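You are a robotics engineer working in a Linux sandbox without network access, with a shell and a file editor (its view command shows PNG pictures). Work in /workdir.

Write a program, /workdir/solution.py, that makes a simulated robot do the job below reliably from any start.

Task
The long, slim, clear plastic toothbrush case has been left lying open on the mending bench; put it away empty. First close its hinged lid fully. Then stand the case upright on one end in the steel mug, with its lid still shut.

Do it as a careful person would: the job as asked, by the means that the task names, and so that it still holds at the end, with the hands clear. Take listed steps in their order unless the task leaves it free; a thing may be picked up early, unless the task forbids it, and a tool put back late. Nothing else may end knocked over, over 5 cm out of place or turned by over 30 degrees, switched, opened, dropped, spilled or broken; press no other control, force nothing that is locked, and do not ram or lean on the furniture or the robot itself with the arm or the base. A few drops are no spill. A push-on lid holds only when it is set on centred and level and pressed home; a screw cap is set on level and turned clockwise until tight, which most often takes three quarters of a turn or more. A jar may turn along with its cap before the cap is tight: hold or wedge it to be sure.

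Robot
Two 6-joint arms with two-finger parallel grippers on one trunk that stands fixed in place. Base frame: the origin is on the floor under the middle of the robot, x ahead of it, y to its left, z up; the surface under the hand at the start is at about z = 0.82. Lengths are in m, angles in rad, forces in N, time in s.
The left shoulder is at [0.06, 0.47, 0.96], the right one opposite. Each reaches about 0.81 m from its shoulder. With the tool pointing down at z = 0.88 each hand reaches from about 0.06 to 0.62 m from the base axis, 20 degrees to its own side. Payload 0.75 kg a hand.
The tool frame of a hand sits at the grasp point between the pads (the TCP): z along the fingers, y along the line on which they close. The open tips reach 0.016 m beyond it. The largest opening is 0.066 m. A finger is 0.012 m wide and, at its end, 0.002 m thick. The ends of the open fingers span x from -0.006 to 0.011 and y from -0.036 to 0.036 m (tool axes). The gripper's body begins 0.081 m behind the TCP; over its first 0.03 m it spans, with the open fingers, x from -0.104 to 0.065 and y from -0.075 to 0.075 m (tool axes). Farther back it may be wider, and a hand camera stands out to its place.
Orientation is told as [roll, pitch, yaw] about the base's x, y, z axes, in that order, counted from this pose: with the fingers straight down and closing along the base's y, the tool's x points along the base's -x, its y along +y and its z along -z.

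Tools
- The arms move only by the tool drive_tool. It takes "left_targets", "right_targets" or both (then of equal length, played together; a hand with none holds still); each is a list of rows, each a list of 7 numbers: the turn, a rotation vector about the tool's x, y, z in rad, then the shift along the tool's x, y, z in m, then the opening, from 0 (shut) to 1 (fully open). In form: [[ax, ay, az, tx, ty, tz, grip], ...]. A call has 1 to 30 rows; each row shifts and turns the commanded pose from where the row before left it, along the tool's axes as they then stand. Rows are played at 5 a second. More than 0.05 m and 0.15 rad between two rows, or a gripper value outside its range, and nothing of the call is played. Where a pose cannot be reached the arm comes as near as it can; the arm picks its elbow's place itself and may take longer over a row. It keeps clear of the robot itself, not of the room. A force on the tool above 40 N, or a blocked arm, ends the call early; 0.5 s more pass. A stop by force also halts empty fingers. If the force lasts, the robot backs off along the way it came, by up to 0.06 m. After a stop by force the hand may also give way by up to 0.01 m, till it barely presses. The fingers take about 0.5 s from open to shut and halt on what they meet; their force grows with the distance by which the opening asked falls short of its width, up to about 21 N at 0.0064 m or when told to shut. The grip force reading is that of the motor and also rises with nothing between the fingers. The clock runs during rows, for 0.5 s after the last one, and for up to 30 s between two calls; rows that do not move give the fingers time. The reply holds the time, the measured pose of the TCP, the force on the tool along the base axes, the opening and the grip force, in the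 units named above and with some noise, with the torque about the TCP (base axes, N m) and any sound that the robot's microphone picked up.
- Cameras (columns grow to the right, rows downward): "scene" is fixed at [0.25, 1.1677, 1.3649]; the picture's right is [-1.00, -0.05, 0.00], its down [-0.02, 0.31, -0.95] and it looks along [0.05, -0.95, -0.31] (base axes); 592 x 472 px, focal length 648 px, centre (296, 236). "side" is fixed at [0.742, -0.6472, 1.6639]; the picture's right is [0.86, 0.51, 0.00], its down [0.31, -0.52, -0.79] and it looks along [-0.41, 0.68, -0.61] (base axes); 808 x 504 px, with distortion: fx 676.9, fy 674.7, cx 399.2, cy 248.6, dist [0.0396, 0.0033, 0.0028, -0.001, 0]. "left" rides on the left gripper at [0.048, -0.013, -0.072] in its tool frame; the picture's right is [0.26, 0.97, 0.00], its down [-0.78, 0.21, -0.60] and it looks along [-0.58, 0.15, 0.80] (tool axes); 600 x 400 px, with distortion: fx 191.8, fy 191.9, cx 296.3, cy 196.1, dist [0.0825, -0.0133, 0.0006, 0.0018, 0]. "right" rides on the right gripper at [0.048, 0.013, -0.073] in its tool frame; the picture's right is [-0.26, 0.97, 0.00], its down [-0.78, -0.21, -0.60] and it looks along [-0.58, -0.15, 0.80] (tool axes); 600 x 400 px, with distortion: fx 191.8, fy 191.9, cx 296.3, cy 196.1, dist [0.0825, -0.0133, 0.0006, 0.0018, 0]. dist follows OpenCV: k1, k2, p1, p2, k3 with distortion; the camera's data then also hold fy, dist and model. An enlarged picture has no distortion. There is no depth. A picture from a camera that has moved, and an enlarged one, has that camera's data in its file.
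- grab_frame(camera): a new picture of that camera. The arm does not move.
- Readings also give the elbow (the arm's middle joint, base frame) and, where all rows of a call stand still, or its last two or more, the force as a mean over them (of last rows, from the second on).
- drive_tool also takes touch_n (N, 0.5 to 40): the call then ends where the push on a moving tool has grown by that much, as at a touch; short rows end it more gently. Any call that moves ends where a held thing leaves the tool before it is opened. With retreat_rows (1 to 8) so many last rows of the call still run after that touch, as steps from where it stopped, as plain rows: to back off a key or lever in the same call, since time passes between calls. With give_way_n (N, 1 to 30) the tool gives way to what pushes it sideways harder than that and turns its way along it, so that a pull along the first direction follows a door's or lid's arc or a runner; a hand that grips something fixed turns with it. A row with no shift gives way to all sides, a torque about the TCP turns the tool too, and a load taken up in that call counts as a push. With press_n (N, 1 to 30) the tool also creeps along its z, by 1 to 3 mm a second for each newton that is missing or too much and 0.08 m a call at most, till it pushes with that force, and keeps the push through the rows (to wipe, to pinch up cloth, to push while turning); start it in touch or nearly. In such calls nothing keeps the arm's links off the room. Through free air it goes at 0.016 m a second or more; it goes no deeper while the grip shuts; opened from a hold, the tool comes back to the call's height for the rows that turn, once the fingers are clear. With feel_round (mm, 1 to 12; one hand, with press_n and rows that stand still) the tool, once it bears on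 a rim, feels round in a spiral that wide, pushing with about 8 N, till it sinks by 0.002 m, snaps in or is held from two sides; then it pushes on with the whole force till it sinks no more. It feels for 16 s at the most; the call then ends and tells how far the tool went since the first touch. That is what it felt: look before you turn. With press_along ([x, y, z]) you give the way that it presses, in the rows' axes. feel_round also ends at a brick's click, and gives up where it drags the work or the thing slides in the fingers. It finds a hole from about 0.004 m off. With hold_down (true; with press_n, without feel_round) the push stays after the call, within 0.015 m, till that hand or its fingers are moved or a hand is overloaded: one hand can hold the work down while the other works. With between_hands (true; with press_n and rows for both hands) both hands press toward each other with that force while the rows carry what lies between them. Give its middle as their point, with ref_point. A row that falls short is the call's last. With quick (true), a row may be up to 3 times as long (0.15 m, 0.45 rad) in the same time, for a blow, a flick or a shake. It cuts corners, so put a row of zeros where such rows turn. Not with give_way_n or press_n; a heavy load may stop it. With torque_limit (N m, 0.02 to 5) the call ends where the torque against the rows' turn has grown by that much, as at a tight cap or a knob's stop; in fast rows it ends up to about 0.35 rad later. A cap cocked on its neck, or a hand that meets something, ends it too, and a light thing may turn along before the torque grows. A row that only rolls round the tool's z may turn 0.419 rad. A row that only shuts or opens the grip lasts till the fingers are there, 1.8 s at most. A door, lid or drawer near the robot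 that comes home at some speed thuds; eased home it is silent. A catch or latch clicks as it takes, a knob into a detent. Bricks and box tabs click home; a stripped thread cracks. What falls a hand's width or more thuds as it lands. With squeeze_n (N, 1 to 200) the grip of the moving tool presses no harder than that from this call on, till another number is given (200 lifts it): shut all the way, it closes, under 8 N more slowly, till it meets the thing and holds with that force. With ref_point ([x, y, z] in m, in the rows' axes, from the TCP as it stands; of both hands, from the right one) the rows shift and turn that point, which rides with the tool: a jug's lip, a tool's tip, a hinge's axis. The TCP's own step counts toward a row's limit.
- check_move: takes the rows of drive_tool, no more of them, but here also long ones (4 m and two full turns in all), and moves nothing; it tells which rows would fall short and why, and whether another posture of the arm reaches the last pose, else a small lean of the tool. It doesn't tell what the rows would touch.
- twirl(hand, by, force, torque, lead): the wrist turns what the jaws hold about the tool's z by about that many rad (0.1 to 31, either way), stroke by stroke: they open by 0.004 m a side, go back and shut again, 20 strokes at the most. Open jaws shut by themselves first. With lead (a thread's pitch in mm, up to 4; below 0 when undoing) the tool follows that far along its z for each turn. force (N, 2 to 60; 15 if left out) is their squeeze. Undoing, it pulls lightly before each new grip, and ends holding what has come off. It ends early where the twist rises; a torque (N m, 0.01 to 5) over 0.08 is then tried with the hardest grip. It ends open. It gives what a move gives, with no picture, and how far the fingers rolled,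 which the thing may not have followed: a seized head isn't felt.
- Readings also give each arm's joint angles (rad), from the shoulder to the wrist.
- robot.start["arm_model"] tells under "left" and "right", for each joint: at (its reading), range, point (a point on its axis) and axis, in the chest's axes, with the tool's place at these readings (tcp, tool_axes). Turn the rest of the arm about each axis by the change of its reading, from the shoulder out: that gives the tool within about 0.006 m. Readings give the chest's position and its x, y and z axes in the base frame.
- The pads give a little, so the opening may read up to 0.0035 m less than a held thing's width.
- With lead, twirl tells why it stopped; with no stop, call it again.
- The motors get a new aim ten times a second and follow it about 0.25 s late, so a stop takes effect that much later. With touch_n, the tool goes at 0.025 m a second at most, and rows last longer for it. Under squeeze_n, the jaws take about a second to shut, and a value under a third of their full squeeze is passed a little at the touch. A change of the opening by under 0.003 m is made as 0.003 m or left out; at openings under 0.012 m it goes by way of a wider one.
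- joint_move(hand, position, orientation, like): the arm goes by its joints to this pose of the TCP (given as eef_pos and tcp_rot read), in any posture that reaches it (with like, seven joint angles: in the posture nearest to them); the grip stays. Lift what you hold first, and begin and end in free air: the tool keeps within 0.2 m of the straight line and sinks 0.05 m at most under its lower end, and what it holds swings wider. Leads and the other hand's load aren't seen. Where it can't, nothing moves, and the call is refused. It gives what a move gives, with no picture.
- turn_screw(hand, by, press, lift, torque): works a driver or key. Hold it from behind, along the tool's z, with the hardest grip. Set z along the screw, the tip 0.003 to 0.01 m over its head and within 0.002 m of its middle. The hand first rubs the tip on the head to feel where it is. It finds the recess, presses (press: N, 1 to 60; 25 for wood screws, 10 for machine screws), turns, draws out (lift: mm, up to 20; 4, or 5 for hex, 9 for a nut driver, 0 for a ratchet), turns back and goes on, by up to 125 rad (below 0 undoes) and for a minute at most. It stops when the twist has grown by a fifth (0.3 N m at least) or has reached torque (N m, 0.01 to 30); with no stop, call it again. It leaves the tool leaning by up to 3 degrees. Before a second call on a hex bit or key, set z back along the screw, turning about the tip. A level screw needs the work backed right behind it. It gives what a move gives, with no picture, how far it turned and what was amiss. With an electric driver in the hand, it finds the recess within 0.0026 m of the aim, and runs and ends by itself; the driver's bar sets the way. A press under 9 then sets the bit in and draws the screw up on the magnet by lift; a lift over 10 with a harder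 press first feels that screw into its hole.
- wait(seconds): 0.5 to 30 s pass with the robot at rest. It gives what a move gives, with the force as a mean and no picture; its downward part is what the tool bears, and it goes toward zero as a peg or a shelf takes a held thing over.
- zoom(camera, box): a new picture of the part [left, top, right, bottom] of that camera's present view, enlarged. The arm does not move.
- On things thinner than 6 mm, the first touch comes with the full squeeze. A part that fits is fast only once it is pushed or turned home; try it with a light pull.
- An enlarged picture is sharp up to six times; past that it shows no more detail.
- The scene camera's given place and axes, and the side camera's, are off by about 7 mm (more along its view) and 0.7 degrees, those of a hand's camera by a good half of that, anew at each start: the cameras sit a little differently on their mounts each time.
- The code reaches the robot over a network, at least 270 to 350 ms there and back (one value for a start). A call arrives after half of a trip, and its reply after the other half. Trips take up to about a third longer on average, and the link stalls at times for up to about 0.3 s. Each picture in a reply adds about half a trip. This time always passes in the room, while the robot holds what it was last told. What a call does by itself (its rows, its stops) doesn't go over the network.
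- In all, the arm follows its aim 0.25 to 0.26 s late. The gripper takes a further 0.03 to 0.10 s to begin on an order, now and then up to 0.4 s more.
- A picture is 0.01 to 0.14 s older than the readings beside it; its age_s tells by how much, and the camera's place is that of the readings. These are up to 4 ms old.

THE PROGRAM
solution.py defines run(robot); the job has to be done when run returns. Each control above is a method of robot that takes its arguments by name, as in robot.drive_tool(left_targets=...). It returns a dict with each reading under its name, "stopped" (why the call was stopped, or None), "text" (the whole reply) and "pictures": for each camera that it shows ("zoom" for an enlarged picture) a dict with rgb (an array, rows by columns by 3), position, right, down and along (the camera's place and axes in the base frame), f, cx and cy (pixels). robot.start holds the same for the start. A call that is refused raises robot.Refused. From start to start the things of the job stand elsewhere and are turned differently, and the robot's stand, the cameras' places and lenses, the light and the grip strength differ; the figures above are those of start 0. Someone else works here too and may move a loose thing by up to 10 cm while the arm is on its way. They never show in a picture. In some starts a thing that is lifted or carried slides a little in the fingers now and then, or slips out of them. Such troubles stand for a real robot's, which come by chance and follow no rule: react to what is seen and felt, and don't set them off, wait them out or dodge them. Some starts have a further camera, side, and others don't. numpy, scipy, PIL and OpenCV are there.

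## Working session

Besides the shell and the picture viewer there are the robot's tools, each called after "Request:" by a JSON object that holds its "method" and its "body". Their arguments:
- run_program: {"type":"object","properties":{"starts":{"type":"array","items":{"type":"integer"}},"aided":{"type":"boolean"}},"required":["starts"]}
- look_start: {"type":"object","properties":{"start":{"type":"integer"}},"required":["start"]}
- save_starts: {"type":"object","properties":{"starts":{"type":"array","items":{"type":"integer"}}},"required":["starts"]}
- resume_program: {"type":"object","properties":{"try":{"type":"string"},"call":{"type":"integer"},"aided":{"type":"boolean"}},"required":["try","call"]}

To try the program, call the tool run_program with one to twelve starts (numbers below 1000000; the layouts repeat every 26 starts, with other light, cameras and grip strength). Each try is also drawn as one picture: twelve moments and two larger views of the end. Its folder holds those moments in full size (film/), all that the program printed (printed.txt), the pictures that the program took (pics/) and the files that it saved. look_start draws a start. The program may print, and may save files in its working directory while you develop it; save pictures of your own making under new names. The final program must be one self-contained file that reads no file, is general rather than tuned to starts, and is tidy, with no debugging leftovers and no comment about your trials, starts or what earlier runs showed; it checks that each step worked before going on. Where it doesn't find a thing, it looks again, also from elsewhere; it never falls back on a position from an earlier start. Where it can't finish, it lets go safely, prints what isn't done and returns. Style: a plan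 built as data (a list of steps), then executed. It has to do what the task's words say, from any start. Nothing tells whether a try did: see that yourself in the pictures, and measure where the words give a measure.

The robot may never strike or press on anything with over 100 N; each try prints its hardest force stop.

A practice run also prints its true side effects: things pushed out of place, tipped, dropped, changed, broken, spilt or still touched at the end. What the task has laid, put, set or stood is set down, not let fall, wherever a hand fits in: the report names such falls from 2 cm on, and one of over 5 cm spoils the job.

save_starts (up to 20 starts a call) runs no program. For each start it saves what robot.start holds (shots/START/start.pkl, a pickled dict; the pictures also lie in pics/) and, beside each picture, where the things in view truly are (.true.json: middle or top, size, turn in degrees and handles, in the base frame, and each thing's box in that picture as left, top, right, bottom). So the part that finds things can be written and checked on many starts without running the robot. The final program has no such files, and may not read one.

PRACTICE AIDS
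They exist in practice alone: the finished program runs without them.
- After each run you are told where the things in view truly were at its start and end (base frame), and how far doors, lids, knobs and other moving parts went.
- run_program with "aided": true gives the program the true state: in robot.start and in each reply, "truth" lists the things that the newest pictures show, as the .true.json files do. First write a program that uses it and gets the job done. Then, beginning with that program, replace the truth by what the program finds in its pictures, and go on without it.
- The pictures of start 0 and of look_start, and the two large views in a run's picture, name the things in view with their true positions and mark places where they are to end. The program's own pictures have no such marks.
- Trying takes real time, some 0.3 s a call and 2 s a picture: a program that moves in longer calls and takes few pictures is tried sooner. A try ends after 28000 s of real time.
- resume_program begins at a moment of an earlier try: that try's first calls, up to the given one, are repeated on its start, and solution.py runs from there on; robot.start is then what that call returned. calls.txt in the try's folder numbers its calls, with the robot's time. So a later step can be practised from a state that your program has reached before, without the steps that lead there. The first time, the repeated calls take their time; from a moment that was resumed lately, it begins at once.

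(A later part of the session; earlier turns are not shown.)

View /workdir/v/a.png

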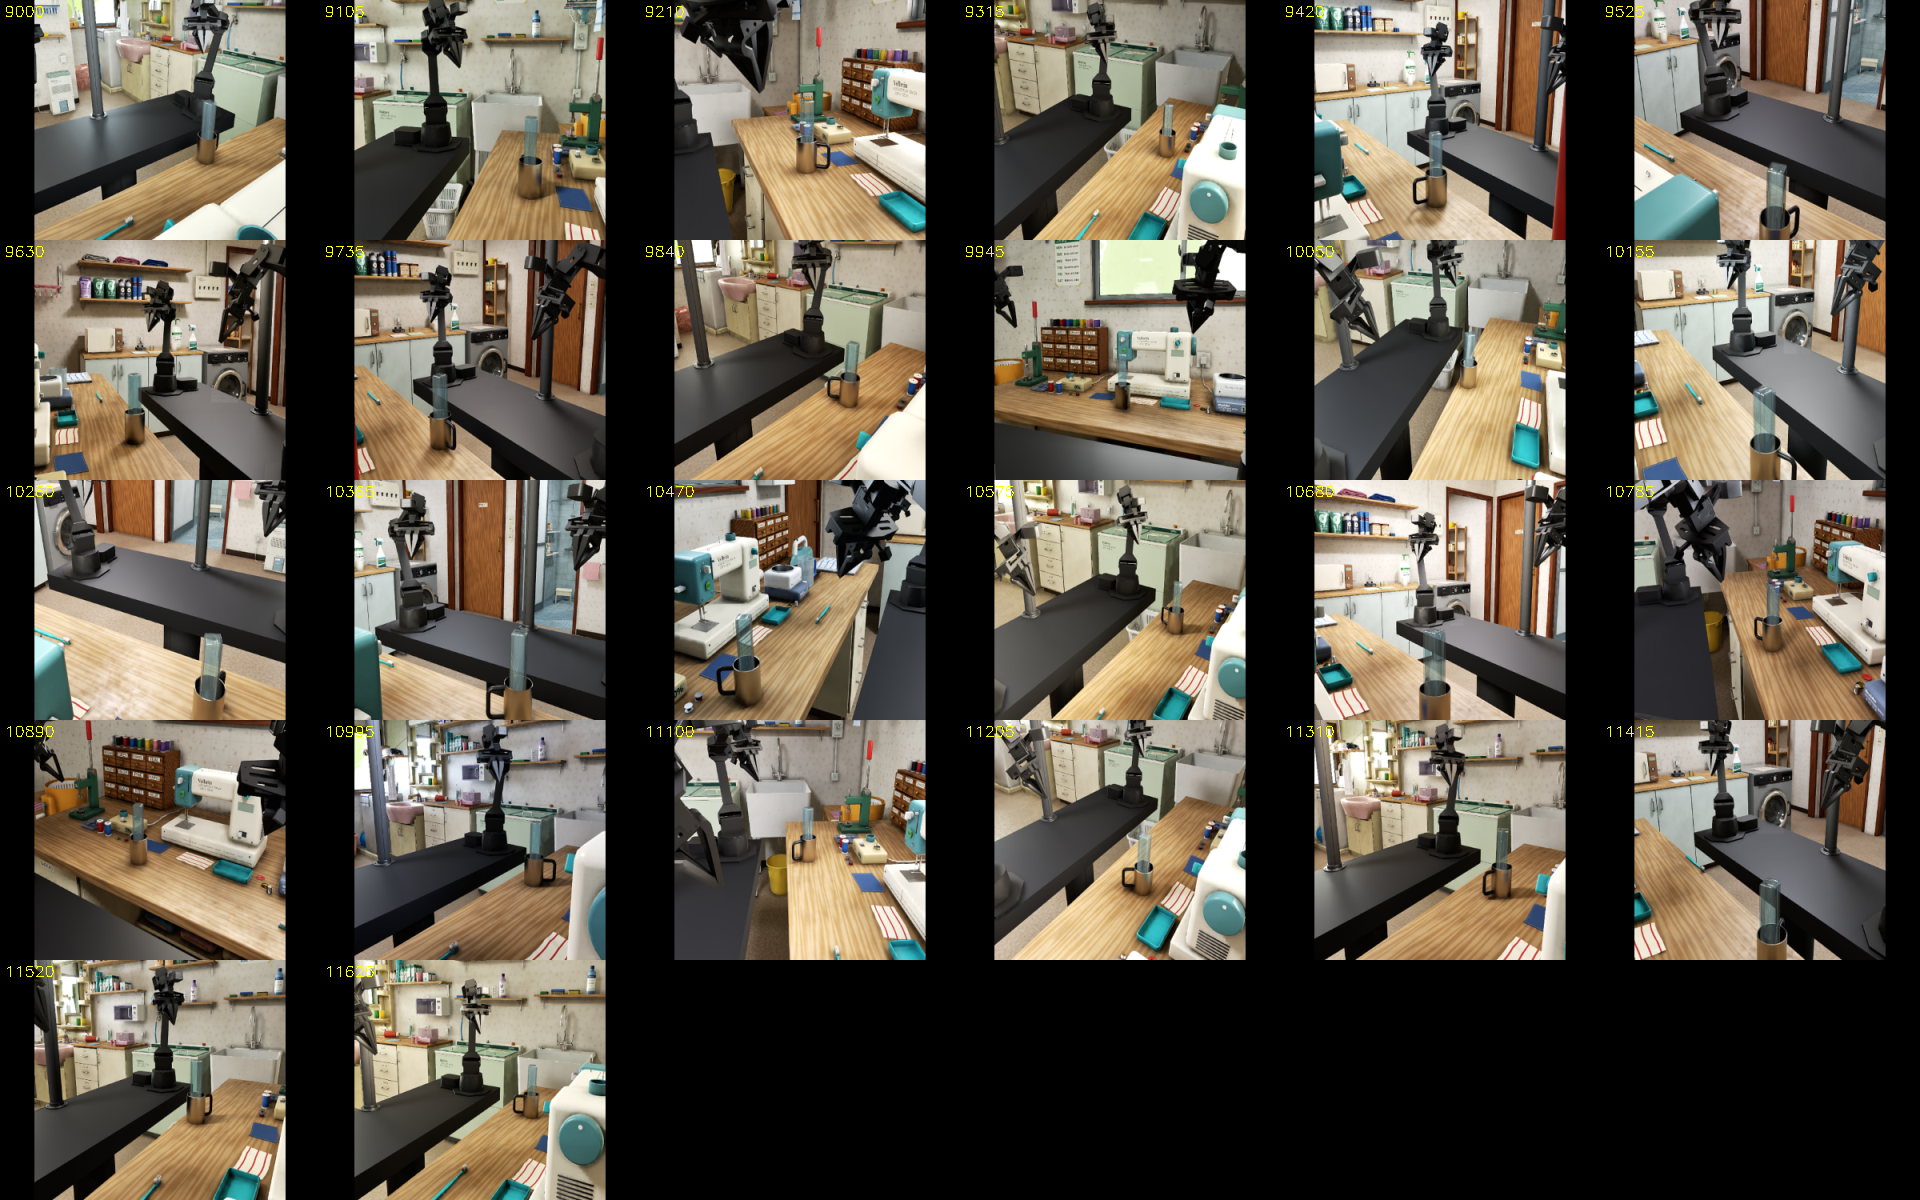

